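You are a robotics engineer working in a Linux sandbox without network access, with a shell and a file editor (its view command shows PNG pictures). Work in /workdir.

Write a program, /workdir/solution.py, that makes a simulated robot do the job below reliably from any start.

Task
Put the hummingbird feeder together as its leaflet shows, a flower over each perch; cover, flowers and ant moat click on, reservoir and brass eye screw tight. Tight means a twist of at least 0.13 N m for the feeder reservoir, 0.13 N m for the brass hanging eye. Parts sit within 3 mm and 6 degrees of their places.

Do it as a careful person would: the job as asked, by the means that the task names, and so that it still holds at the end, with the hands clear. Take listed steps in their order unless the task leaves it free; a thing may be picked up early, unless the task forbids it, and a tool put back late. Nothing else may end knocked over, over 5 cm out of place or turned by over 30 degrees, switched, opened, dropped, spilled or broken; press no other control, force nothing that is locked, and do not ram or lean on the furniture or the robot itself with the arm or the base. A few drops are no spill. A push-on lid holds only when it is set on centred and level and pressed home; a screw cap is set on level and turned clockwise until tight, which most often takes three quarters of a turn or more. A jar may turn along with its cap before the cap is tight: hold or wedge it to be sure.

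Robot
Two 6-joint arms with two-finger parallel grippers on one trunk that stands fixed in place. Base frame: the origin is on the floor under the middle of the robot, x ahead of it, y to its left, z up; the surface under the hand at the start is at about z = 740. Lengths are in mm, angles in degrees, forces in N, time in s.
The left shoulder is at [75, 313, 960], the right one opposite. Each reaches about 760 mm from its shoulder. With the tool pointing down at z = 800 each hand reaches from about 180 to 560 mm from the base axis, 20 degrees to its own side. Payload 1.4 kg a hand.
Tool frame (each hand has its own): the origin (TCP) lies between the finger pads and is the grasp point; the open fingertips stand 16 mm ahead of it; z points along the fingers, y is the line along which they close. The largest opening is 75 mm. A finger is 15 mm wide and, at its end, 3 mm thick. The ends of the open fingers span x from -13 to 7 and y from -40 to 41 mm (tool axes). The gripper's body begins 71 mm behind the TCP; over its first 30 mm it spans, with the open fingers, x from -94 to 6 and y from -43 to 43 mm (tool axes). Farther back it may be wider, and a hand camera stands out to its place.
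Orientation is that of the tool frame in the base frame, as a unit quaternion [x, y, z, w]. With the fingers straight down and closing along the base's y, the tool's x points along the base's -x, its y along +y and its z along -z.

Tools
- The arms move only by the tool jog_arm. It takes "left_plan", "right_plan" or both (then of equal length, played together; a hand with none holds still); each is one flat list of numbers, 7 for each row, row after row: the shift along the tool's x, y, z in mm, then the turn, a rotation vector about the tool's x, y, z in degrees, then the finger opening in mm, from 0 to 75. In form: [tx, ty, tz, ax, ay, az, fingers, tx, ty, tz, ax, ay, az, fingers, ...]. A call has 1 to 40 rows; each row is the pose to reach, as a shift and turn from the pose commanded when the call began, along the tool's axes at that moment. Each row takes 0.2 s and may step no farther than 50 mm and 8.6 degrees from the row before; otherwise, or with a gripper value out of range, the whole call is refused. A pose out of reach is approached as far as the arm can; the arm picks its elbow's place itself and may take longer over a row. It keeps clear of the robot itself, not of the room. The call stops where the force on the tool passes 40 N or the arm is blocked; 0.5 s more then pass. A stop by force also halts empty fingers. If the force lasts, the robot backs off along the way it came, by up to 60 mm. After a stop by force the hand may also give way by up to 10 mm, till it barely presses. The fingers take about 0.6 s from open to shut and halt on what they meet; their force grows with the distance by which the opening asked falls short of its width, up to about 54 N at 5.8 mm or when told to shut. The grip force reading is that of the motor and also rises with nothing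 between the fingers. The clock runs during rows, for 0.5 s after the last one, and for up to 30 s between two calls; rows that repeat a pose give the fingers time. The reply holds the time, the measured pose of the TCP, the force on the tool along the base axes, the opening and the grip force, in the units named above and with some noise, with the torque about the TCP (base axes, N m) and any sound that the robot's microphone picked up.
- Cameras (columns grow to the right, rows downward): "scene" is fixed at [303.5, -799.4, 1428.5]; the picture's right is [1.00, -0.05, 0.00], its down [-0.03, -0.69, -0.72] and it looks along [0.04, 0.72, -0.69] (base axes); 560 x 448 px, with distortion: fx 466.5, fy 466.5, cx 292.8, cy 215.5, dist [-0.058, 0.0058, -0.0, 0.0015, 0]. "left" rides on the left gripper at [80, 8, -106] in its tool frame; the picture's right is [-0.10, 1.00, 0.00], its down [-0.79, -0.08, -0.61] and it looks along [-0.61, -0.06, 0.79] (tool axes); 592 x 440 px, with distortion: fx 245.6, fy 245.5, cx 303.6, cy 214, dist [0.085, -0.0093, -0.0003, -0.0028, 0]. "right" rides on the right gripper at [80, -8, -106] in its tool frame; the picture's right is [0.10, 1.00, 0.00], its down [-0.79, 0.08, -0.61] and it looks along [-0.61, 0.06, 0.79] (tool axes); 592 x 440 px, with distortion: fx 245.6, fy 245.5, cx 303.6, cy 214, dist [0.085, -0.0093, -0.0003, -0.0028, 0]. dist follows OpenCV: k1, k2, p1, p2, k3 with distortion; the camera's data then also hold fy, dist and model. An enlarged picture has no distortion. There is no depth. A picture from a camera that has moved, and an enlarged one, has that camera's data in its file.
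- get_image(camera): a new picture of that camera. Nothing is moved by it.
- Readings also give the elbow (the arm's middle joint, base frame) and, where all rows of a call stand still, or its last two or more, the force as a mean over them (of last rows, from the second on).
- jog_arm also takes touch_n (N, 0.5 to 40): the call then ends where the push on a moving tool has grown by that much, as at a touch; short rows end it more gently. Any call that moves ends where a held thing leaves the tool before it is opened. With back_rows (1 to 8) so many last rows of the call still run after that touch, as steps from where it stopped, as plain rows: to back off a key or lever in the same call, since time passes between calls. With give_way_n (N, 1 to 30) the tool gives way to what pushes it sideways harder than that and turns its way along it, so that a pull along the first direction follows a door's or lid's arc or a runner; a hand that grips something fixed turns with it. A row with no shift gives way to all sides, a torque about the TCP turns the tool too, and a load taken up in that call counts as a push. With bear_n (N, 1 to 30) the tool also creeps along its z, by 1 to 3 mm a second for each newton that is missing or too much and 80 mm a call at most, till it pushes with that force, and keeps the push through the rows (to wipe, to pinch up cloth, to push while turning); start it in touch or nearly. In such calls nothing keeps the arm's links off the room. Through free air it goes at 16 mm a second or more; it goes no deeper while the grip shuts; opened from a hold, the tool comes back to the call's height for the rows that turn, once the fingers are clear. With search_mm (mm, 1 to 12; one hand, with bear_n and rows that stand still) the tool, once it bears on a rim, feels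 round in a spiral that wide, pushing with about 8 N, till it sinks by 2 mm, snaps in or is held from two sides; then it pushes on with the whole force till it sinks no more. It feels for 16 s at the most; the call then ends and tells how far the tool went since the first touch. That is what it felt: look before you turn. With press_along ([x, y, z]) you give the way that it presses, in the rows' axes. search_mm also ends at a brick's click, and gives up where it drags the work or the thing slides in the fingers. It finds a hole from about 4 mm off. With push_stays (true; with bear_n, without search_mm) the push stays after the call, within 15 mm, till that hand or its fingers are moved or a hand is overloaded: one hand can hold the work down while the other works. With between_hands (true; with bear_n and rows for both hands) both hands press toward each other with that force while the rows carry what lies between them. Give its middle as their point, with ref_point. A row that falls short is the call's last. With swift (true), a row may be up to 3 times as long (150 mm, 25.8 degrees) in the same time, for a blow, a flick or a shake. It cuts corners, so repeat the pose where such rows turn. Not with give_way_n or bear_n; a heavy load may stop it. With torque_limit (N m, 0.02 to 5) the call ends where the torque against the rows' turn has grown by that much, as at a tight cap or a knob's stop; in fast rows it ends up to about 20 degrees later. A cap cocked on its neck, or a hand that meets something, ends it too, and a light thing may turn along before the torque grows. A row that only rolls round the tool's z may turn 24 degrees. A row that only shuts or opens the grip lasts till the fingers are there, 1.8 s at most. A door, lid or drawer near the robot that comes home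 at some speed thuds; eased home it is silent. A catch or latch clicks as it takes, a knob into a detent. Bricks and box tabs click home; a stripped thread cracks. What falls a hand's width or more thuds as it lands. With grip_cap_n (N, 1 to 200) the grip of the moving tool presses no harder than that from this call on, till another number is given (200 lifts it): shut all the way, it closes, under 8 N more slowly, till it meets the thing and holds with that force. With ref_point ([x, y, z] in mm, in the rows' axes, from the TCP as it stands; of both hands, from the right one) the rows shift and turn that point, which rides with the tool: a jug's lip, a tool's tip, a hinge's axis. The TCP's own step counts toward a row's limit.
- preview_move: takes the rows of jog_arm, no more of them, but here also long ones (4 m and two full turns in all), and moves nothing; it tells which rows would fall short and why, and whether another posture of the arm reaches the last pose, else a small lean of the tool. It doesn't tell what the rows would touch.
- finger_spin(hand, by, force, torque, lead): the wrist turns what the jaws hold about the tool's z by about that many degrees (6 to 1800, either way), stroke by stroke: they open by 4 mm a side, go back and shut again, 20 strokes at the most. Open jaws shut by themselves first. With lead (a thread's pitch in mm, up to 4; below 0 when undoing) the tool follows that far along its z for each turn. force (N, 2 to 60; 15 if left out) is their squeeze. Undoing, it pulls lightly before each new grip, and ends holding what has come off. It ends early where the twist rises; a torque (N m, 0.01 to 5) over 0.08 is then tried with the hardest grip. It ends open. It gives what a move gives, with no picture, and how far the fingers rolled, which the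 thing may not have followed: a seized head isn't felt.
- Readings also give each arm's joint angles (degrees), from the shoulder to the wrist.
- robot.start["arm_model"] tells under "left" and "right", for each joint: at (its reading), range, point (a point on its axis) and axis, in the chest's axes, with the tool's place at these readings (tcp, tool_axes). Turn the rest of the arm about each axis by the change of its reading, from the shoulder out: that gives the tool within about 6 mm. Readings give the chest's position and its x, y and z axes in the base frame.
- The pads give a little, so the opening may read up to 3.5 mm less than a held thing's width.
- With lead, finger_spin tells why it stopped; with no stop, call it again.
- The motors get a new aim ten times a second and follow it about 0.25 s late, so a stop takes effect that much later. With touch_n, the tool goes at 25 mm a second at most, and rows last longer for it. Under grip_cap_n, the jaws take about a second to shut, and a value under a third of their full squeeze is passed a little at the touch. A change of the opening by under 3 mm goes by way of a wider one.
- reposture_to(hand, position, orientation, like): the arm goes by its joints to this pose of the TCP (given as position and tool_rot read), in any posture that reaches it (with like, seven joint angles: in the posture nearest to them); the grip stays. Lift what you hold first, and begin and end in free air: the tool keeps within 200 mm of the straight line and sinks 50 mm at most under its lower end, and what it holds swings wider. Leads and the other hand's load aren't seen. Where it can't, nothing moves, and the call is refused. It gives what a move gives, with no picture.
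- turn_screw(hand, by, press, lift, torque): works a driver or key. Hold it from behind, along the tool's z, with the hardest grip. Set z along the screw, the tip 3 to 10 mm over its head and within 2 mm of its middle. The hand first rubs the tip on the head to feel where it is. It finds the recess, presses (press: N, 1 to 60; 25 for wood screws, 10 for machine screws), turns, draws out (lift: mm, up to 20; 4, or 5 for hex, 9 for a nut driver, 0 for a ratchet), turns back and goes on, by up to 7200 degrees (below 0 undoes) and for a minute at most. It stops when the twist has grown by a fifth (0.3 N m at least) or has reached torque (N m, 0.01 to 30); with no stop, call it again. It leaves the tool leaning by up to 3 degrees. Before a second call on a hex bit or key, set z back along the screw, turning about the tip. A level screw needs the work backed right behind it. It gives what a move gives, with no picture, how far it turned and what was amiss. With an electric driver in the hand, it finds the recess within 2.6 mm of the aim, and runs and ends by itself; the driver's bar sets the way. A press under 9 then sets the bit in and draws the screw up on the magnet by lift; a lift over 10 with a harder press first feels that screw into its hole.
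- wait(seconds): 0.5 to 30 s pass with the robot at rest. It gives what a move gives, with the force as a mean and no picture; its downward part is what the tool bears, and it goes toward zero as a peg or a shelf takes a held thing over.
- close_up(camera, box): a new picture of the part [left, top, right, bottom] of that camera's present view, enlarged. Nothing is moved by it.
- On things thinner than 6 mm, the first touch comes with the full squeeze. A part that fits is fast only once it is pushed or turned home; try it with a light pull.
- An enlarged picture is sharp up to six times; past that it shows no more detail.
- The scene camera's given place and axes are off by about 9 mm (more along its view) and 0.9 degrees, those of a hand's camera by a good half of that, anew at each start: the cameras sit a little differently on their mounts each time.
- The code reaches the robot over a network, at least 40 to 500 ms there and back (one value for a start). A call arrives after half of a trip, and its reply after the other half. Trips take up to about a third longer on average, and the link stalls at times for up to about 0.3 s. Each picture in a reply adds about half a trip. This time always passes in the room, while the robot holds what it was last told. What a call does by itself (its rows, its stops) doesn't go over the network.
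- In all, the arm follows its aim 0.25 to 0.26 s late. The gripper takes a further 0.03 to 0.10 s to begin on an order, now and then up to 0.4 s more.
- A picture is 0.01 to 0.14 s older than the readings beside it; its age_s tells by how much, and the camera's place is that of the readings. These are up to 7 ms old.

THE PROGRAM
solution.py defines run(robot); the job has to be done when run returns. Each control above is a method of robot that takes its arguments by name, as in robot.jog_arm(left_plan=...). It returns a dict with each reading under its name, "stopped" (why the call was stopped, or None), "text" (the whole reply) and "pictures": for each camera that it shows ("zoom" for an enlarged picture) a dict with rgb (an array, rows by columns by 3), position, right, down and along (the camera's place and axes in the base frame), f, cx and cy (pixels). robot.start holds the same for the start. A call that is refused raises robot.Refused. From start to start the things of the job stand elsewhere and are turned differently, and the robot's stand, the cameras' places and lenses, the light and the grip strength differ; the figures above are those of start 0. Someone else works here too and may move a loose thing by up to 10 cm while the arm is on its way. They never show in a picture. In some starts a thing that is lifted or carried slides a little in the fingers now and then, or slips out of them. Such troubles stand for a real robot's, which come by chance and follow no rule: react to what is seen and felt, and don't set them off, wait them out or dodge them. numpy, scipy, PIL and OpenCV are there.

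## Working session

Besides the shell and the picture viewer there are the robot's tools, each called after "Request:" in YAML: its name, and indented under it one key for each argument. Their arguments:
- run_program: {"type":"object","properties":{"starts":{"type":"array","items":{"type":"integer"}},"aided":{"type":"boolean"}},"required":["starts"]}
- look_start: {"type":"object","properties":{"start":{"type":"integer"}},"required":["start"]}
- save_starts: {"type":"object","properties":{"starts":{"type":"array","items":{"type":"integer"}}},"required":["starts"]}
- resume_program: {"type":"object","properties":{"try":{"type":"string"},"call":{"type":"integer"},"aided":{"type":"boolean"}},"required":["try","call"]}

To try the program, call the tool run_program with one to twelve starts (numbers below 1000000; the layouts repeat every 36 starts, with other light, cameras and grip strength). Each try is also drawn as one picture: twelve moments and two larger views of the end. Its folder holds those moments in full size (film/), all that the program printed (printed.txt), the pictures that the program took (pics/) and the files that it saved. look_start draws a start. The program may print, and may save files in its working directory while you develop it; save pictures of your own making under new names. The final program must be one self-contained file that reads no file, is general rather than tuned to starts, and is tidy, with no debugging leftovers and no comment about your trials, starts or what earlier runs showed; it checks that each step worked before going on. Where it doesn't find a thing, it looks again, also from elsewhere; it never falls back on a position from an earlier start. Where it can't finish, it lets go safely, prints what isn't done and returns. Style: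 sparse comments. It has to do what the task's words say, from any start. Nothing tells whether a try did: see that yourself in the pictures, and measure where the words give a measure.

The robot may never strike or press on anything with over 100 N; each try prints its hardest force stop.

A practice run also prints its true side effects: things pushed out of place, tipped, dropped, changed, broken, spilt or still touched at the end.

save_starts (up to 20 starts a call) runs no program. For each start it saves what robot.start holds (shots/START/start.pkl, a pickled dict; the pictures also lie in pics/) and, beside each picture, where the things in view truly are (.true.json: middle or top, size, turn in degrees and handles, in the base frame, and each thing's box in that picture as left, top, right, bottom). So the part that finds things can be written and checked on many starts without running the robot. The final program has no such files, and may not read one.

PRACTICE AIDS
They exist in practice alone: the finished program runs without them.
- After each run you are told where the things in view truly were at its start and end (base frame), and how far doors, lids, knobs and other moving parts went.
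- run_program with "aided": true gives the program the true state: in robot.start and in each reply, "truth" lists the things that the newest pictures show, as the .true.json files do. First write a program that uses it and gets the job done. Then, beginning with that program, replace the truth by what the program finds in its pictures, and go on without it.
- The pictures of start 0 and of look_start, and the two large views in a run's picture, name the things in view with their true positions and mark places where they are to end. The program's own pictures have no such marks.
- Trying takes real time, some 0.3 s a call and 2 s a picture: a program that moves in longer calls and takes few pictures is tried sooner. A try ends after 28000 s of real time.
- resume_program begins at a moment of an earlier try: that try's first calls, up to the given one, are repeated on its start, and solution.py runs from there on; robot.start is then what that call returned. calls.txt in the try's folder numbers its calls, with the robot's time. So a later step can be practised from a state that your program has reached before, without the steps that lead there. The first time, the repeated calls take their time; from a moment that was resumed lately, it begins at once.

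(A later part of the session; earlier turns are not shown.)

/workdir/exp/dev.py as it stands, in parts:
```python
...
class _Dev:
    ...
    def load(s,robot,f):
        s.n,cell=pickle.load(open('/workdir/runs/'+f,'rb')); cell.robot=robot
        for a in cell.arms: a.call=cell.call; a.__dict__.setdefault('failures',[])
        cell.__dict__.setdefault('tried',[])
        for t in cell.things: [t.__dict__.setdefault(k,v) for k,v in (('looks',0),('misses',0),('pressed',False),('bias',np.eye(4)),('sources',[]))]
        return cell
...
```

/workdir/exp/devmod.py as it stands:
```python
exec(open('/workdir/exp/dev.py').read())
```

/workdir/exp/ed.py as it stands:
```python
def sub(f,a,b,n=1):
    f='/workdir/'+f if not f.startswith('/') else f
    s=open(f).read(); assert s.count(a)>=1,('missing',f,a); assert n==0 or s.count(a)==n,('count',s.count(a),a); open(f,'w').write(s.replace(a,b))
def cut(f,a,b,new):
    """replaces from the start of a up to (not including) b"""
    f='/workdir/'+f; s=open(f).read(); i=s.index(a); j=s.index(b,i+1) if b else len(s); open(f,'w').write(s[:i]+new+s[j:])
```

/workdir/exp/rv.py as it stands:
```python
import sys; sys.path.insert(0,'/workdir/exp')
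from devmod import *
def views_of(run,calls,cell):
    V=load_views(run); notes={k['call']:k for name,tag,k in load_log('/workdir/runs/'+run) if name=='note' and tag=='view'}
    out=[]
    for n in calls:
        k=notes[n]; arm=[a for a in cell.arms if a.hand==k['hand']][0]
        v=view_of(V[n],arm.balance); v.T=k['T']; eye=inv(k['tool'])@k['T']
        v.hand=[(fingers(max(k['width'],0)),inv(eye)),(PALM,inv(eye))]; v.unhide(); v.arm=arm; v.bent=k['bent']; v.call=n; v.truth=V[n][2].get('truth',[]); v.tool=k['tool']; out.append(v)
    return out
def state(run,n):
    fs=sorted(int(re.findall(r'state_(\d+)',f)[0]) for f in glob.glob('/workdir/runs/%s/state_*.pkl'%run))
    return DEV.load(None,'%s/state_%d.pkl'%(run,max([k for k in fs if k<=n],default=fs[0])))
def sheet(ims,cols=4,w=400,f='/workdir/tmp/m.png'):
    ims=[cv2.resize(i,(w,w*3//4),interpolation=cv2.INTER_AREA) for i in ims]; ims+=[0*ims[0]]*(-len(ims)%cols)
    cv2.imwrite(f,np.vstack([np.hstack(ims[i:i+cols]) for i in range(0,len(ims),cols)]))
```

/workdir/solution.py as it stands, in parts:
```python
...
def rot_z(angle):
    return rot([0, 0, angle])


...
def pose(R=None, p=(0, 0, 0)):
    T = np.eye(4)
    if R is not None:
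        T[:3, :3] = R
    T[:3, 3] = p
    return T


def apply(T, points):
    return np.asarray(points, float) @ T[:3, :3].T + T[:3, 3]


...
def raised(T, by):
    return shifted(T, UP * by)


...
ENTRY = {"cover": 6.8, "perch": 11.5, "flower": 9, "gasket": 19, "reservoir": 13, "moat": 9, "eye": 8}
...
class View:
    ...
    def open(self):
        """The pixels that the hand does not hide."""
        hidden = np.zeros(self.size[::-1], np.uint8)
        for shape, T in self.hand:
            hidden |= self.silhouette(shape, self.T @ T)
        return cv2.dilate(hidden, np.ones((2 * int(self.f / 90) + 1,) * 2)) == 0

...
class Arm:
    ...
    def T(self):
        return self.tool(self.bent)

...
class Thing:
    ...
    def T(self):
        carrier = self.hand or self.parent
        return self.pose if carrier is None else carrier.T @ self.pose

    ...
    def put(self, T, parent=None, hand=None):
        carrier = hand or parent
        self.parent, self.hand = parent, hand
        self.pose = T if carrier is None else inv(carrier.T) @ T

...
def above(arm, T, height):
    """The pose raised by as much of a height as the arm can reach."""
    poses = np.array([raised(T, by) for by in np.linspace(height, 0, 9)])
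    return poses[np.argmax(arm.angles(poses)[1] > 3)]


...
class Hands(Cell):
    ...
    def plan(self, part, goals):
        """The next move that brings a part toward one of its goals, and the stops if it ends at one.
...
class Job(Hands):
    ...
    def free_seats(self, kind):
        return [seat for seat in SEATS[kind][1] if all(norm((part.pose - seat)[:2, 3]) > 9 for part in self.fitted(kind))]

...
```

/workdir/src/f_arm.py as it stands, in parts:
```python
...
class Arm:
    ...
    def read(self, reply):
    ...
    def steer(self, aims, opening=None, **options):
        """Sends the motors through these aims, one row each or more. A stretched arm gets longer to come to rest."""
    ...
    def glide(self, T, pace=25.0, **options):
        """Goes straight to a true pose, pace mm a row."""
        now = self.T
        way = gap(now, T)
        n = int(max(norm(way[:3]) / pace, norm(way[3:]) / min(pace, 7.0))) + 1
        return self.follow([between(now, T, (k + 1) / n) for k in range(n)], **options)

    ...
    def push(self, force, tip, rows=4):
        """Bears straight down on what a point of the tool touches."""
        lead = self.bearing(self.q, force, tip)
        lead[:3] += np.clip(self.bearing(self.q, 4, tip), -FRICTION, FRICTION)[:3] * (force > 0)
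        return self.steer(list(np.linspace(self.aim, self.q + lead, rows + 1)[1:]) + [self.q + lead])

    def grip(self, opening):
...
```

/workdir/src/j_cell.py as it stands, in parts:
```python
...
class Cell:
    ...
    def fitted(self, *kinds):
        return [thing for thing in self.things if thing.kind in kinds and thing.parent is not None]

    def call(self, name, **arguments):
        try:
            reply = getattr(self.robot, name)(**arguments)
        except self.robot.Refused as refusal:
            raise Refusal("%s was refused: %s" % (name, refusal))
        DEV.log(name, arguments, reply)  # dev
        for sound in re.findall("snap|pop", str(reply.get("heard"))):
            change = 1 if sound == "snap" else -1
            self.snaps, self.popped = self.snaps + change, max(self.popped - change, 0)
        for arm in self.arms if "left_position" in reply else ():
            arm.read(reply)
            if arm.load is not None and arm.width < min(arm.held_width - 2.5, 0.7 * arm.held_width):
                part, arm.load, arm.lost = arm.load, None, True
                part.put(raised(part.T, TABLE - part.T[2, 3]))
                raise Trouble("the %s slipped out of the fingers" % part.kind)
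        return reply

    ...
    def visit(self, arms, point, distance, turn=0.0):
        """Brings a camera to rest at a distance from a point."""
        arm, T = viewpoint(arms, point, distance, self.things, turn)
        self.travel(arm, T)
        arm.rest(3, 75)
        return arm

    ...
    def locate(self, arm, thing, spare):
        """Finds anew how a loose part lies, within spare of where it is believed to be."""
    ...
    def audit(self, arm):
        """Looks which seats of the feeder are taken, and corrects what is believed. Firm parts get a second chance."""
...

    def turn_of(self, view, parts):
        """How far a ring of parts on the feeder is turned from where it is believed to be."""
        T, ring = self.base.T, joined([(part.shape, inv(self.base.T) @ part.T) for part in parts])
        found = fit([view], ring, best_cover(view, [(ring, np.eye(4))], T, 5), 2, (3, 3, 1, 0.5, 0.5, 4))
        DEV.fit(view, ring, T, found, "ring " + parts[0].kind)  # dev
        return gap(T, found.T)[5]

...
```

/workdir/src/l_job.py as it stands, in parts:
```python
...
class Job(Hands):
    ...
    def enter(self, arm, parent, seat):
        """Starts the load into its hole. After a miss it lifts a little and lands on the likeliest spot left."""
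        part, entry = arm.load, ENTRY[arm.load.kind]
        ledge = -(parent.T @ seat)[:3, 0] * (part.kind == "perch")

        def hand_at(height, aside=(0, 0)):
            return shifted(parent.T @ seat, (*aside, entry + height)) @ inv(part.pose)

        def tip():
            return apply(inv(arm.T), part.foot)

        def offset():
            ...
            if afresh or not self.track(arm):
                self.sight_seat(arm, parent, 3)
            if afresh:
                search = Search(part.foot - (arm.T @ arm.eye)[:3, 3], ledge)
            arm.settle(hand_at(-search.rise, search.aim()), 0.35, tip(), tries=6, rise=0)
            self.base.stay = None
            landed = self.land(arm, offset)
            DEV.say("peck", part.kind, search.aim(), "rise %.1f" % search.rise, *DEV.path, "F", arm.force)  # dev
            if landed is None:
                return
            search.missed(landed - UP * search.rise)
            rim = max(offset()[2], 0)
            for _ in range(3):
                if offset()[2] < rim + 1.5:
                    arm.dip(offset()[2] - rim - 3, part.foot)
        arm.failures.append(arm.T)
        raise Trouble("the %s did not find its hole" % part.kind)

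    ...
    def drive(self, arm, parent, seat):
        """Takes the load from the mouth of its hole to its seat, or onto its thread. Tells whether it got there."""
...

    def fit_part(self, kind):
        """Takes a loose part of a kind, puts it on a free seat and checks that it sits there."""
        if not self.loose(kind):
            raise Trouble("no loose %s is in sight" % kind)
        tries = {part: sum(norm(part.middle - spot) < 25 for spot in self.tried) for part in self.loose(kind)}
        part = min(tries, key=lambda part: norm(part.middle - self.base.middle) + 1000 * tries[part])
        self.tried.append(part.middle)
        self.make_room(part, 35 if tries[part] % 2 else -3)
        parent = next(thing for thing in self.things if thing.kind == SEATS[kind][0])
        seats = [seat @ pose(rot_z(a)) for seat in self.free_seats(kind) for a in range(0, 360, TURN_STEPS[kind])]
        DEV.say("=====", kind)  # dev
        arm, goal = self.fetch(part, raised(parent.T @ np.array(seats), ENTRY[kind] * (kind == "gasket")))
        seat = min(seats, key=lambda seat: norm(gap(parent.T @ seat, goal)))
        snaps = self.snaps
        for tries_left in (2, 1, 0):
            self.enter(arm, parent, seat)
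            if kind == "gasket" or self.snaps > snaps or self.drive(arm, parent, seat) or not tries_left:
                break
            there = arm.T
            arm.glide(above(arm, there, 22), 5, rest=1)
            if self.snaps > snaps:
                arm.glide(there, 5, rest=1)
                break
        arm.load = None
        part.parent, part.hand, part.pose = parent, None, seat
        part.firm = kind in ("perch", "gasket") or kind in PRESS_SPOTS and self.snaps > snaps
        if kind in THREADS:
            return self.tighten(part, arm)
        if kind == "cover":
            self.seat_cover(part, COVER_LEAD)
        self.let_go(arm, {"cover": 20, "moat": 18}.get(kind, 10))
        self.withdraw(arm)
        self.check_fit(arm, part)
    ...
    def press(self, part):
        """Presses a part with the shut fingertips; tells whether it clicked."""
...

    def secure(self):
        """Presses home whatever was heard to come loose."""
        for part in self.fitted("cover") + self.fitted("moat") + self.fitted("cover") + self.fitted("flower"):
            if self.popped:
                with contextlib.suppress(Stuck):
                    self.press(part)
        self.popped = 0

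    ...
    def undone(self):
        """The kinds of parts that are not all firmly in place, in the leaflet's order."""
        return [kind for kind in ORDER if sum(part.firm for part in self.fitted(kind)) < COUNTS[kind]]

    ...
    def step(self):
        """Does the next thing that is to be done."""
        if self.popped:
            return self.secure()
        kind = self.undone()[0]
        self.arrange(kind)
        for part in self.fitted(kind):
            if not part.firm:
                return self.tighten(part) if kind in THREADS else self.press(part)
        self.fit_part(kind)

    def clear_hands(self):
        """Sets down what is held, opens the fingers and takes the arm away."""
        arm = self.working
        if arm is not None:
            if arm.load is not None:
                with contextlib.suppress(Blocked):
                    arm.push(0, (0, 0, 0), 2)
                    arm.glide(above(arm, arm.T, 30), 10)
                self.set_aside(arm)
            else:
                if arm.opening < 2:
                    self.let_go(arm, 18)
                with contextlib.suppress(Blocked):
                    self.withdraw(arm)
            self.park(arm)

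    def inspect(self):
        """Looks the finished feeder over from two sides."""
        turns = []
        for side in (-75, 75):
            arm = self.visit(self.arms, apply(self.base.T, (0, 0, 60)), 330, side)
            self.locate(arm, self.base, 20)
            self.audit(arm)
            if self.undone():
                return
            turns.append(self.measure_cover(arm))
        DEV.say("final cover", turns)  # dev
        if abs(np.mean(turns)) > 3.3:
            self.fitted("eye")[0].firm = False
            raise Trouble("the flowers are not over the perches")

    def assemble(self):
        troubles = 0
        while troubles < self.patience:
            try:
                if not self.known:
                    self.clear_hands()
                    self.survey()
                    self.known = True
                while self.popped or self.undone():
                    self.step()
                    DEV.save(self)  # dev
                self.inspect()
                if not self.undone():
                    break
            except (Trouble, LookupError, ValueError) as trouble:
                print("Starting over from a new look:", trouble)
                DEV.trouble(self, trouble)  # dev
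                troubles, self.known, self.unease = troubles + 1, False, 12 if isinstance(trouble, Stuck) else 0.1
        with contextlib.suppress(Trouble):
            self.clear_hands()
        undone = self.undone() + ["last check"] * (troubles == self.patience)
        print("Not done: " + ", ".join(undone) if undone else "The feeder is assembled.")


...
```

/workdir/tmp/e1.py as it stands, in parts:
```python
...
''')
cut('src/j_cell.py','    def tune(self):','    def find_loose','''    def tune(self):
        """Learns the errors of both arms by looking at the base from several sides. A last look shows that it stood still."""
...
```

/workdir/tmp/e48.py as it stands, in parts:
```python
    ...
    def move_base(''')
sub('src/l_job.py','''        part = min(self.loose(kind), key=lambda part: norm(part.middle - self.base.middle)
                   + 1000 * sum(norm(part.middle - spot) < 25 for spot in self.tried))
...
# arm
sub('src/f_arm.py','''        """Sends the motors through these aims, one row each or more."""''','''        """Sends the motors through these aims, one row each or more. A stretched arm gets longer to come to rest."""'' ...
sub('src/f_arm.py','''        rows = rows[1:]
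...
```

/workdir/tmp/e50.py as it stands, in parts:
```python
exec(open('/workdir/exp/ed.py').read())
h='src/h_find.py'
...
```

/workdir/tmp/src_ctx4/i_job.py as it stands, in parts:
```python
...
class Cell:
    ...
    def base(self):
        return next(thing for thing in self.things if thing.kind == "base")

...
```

```bash
cd /workdir; python3 - <<'E'
exec(open('exp/ed.py').read())
sub('src/f_arm.py','''        """Bears straight down on what a point of the tool touches."""''','''        """Bears straight down on what a point of the tool touches, as far as the arm's reach lets it."""''')
sub('src/f_arm.py','''        return self.steer(list(np.linspace(self.aim, self.q + lead, rows + 1)[1:]) + [self.q + lead])
''','''        with contextlib.suppress(Blocked):
            self.steer(list(np.linspace(self.aim, self.q + lead, rows + 1)[1:]) + [self.q + lead])
''')
sub('src/j_cell.py','''    def call(self, name, **arguments):''','''    def clicks_due(self):
        """How many of the parts that click on have not been heard to."""
        return len(self.fitted("cover", "flower", "moat")) - self.snaps

    def call(self, name, **arguments):''')
sub('src/j_cell.py','''        else:
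            self.audit(arm)
        for view in views:''','''        else:
            self.audit(arm)
        for side in (-75, 75):
            if self.clicks_due() > self.popped or any(part.misses for part in self.fitted("perch", "flower")):
                with contextlib.suppress(Trouble):
                    self.audit_from(side)
        for view in views:''')
sub('src/j_cell.py','''    def turn_of(self, view, parts):''','''    def audit_from(self, side):
        arm = self.visit(self.arms, apply(self.base.T, (0, 0, 60)), 330, side)
        self.locate(arm, self.base, 20)
        self.audit(arm)
        return arm

    def turn_of(self, view, parts):''')
sub('src/l_job.py','''            arm = self.visit(self.arms, apply(self.base.T, (0, 0, 60)), 330, side)
            self.locate(arm, self.base, 20)
            self.audit(arm)
''','''            arm = self.audit_from(side)
''')
sub('src/l_job.py','''        part, entry = arm.load, ENTRY[arm.load.kind]
''','''        part, entry, snaps = arm.load, ENTRY[arm.load.kind], self.snaps
''')
sub('src/l_job.py','''            if landed is None:
                return
''','''            if landed is None or self.snaps > snaps:
                return
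''')
sub('src/l_job.py','''    def fit_part(self, kind):''','''    def insert(self, arm, parent, seat):
        """Enters the load and drives it in. If it doesn't get there, it comes out for another go."""
        kind, snaps = arm.load.kind, self.snaps
        for tries_left in (2, 1, 0):
            self.enter(arm, parent, seat)
            if kind == "gasket" or self.snaps > snaps or self.drive(arm, parent, seat) or not tries_left:
                break
            there = arm.T
            arm.glide(above(arm, there, 22), 5, rest=1)
            if self.snaps > snaps:
                arm.glide(there, 5, rest=1)
                break

    def fit_part(self, kind):''')
sub('src/l_job.py','''        snaps = self.snaps
        for tries_left in (2, 1, 0):
            self.enter(arm, parent, seat)
            if kind == "gasket" or self.snaps > snaps or self.drive(arm, parent, seat) or not tries_left:
                break
            there = arm.T
            arm.glide(above(arm, there, 22), 5, rest=1)
            if self.snaps > snaps:
                arm.glide(there, 5, rest=1)
                break
        arm.load = None
''','''        snaps = self.snaps
        try:
            self.insert(arm, parent, seat)
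        except Trouble:
            # A part that has clicked on would take the whole feeder along if it were set aside.
            if self.snaps <= snaps:
                raise
        arm.load = None
''')
sub('src/l_job.py','''    def secure(self):''','''    def press_home(self, part):
        """Presses a part, twice if a click is due. A flower that was put in and won't click is to be fitted once more."""
        refit = part.kind == "flower" and part.sources and not part.pressed
        if part.kind == "perch":
            self.press(part)
        elif self.clicks_due() < 1:
            part.firm = True
        elif not self.press(part) and not self.press(part) and refit:
            part.put(raised(part.T, 3))
            part.firm = part.examined = False

    def secure(self):''')
sub('src/l_job.py','''else self.press(part)
        self.fit_part(kind)''','''else self.press_home(part)
        self.fit_part(kind)''')
sub('src/l_job.py','''        undone = self.undone() + ["last check"] * (troubles == self.patience)
''','''        undone = self.undone() + ["a click"] * (self.clicks_due() > 0) + ["last check"] * (troubles == self.patience)
''')
E
python3 build.py; python3 -m pyflakes solution.py 2>&1 | head; diff tmp/final_053.py solution.py; grep -n "= arm.push\|= self.push\|push(.*)\[" src/*.py; cat exp/offl.py | head -60
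```

```text
2757 lines; longest 130
python3.13: No module named pyflakes
860c860
<         """Bears straight down on what a point of the tool touches."""
---
>         """Bears straight down on what a point of the tool touches, as far as the arm's reach lets it."""
863c863,864
<         return self.steer(list(np.linspace(self.aim, self.q + lead, rows + 1)[1:]) + [self.q + lead])
---
>         with contextlib.suppress(Blocked):
>             self.steer(list(np.linspace(self.aim, self.q + lead, rows + 1)[1:]) + [self.q + lead])
1754a1756,1759
>     def clicks_due(self):
>         """How many of the parts that click on have not been heard to."""
>         return len(self.fitted("cover", "flower", "moat")) - self.snaps
> 
2021a2027,2030
>         for side in (-75, 75):
>             if self.clicks_due() > self.popped or any(part.misses for part in self.fitted("perch", "flower")):
>                 with contextlib.suppress(Trouble):
>                     self.audit_from(side)
2061a2071,2076
>     def audit_from(self, side):
>         arm = self.visit(self.arms, apply(self.base.T, (0, 0, 60)), 330, side)
>         self.locate(arm, self.base, 20)
>         self.audit(arm)
>         return arm
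> 
2383c2398
<         part, entry = arm.load, ENTRY[arm.load.kind]
---
>         part, entry, snaps = arm.load, ENTRY[arm.load.kind], self.snaps
2411c2426
<             if landed is None:
---
>             if landed is None or self.snaps > snaps:
2442a2458,2470
>     def insert(self, arm, parent, seat):
>         """Enters the load and drives it in. If it doesn't get there, it comes out for another go."""
>         kind, snaps = arm.load.kind, self.snaps
>         for tries_left in (2, 1, 0):
>             self.enter(arm, parent, seat)
>             if kind == "gasket" or self.snaps > snaps or self.drive(arm, parent, seat) or not tries_left:
>                 break
>             there = arm.T
>             arm.glide(above(arm, there, 22), 5, rest=1)
>             if self.snaps > snaps:
>                 arm.glide(there, 5, rest=1)
>                 break
> 
2456,2464c2484,2489
<         for tries_left in (2, 1, 0):
<             self.enter(arm, parent, seat)
<             if kind == "gasket" or self.snaps > snaps or self.drive(arm, parent, seat) or not tries_left:
<                 break
<             there = arm.T
<             arm.glide(above(arm, there, 22), 5, rest=1)
<             if self.snaps > snaps:
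<                 arm.glide(there, 5, rest=1)
<                 break
---
>         try:
>             self.insert(arm, parent, seat)
>         except Trouble:
>             # A part that has clicked on would take the whole feeder along if it were set aside.
>             if self.snaps <= snaps:
>                 raise
2516a2542,2552
>     def press_home(self, part):
>         """Presses a part, twice if a click is due. A flower that was put in and won't click is to be fitted once more."""
>         refit = part.kind == "flower" and part.sources and not part.pressed
>         if part.kind == "perch":
>             self.press(part)
>         elif self.clicks_due() < 1:
>             part.firm = True
>         elif not self.press(part) and not self.press(part) and refit:
>             part.put(raised(part.T, 3))
>             part.firm = part.examined = False
> 
2666c2702
<                 return self.tighten(part) if kind in THREADS else self.press(part)
---
>                 return self.tighten(part) if kind in THREADS else self.press_home(part)
2689,2691c2725
<             arm = self.visit(self.arms, apply(self.base.T, (0, 0, 60)), 330, side)
<             self.locate(arm, self.base, 20)
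<             self.audit(arm)
---
>             arm = self.audit_from(side)
2717c2751
<         undone = self.undone() + ["last check"] * (troubles == self.patience)
---
>         undone = self.undone() + ["a click"] * (self.clicks_due() > 0) + ["last check"] * (troubles == self.patience)
exec(open('/workdir/exp/rv.py').read())
from pics import pic_files
def offline(run,like):
    job=state(like,10**6); P=pic_files(run)
    def view(n,width=75):
        p=json.load(open(P[n][:-4]+'.json')); p['rgb']=cv2.imread(P[n])[...,::-1].copy()
        hand=p.get('of') or p.get('camera')
        if hand not in HANDS: hand=HAND(n)
        arm=[a for a in job.arms if a.hand==hand][0]; arm.width=width
        v=View(p,arm.balance); T=v.T@inv(arm.given_mount)
        arm.q=inverse(hand,shifted(T,-np.hstack([np.eye(3),T[:3,:3]])@arm.offsets))[0]; arm.play*=0
        v.T=arm.T@arm.eye; v.hand=[(fingers(width),inv(arm.eye)),(PALM,inv(arm.eye))]; v.unhide(); v.arm,v.bent,v.call=arm,arm.bent,n
        return v
    os.makedirs('/tmp/rp',exist_ok=True); os.chdir('/tmp/rp')
    return job,view
```

```bash
cd /workdir; timeout 200 python3 - <<'E'
exec(open('/workdir/exp/rv.py').read())
import os,time
os.makedirs('/tmp/rp',exist_ok=True); os.chdir('/tmp/rp')
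for run,n in (('052_start34',700),('052_start224',720),('050_start118',620)):
    job=state(run,n)
    print(run,[t.kind for t in job.things if t.parent],job.snaps,job.clicks_due())
    part=job.fitted('flower')[-1]
    job.snaps-=1; part.firm=part.pressed=False
    calls=[]
    def press(p): calls.append(p.kind); p.firm=p.pressed=True; return False
    job.press=press
    job.press_home(part)
    print(calls,part.parent,part.firm,job.undone(),job.clicks_due())
    parent=job.fitted('cover')[0]
    seats=[seat@pose(rot_z(a)) for seat in job.free_seats('flower') for a in range(0,360,20)]
    t=time.time(); plan,via=job.plan(part,parent.T@np.array(seats)); print(plan.arm.hand,plan.cost,plan.grasp.lean,via is None,time.time()-t)
E
cd /workdir; cp solution.py tmp/final_054.py; rm -rf tmp/src_054; cp -r src tmp/src_054
```

```text
052_start34 ['cover', 'perch', 'perch', 'perch', 'perch', 'flower', 'flower', 'flower'] 4 0
['flower', 'flower'] None False ['flower', 'gasket', 'reservoir', 'moat', 'eye'] 0
[689 0s 1c] plan flower [402.  35. 778.] tilt 0 cost 1.4 right lean 0 w 27 open 49 tool 0 > 0  d 8 
right 1.4085822616438997 0 True 0.8978445529937744
052_start224 ['cover', 'perch', 'perch', 'perch', 'perch', 'flower', 'flower', 'flower', 'flower'] 5 0
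['flower', 'flower'] None False ['flower', 'gasket', 'reservoir', 'moat', 'eye'] 0
[700 0s 2c] plan flower [ 465. -101.  778.] tilt 0 cost 1.3 right lean 0 w 27 open 49 tool 0 > 0  d 8 
right 1.274894377864509 0 True 0.3341217041015625
050_start118 ['cover', 'perch', 'perch', 'perch', 'perch', 'flower', 'flower'] 3 0
['flower', 'flower'] None False ['flower', 'gasket', 'reservoir', 'moat', 'eye'] 0
[600 0s 2c] plan flower [288. -27. 778.] tilt 0 cost 0.9 right lean 0 w 27 open 49 tool 0 > 0  d 8 
right 0.8736935764781895 0 True 0.6047573089599609
```

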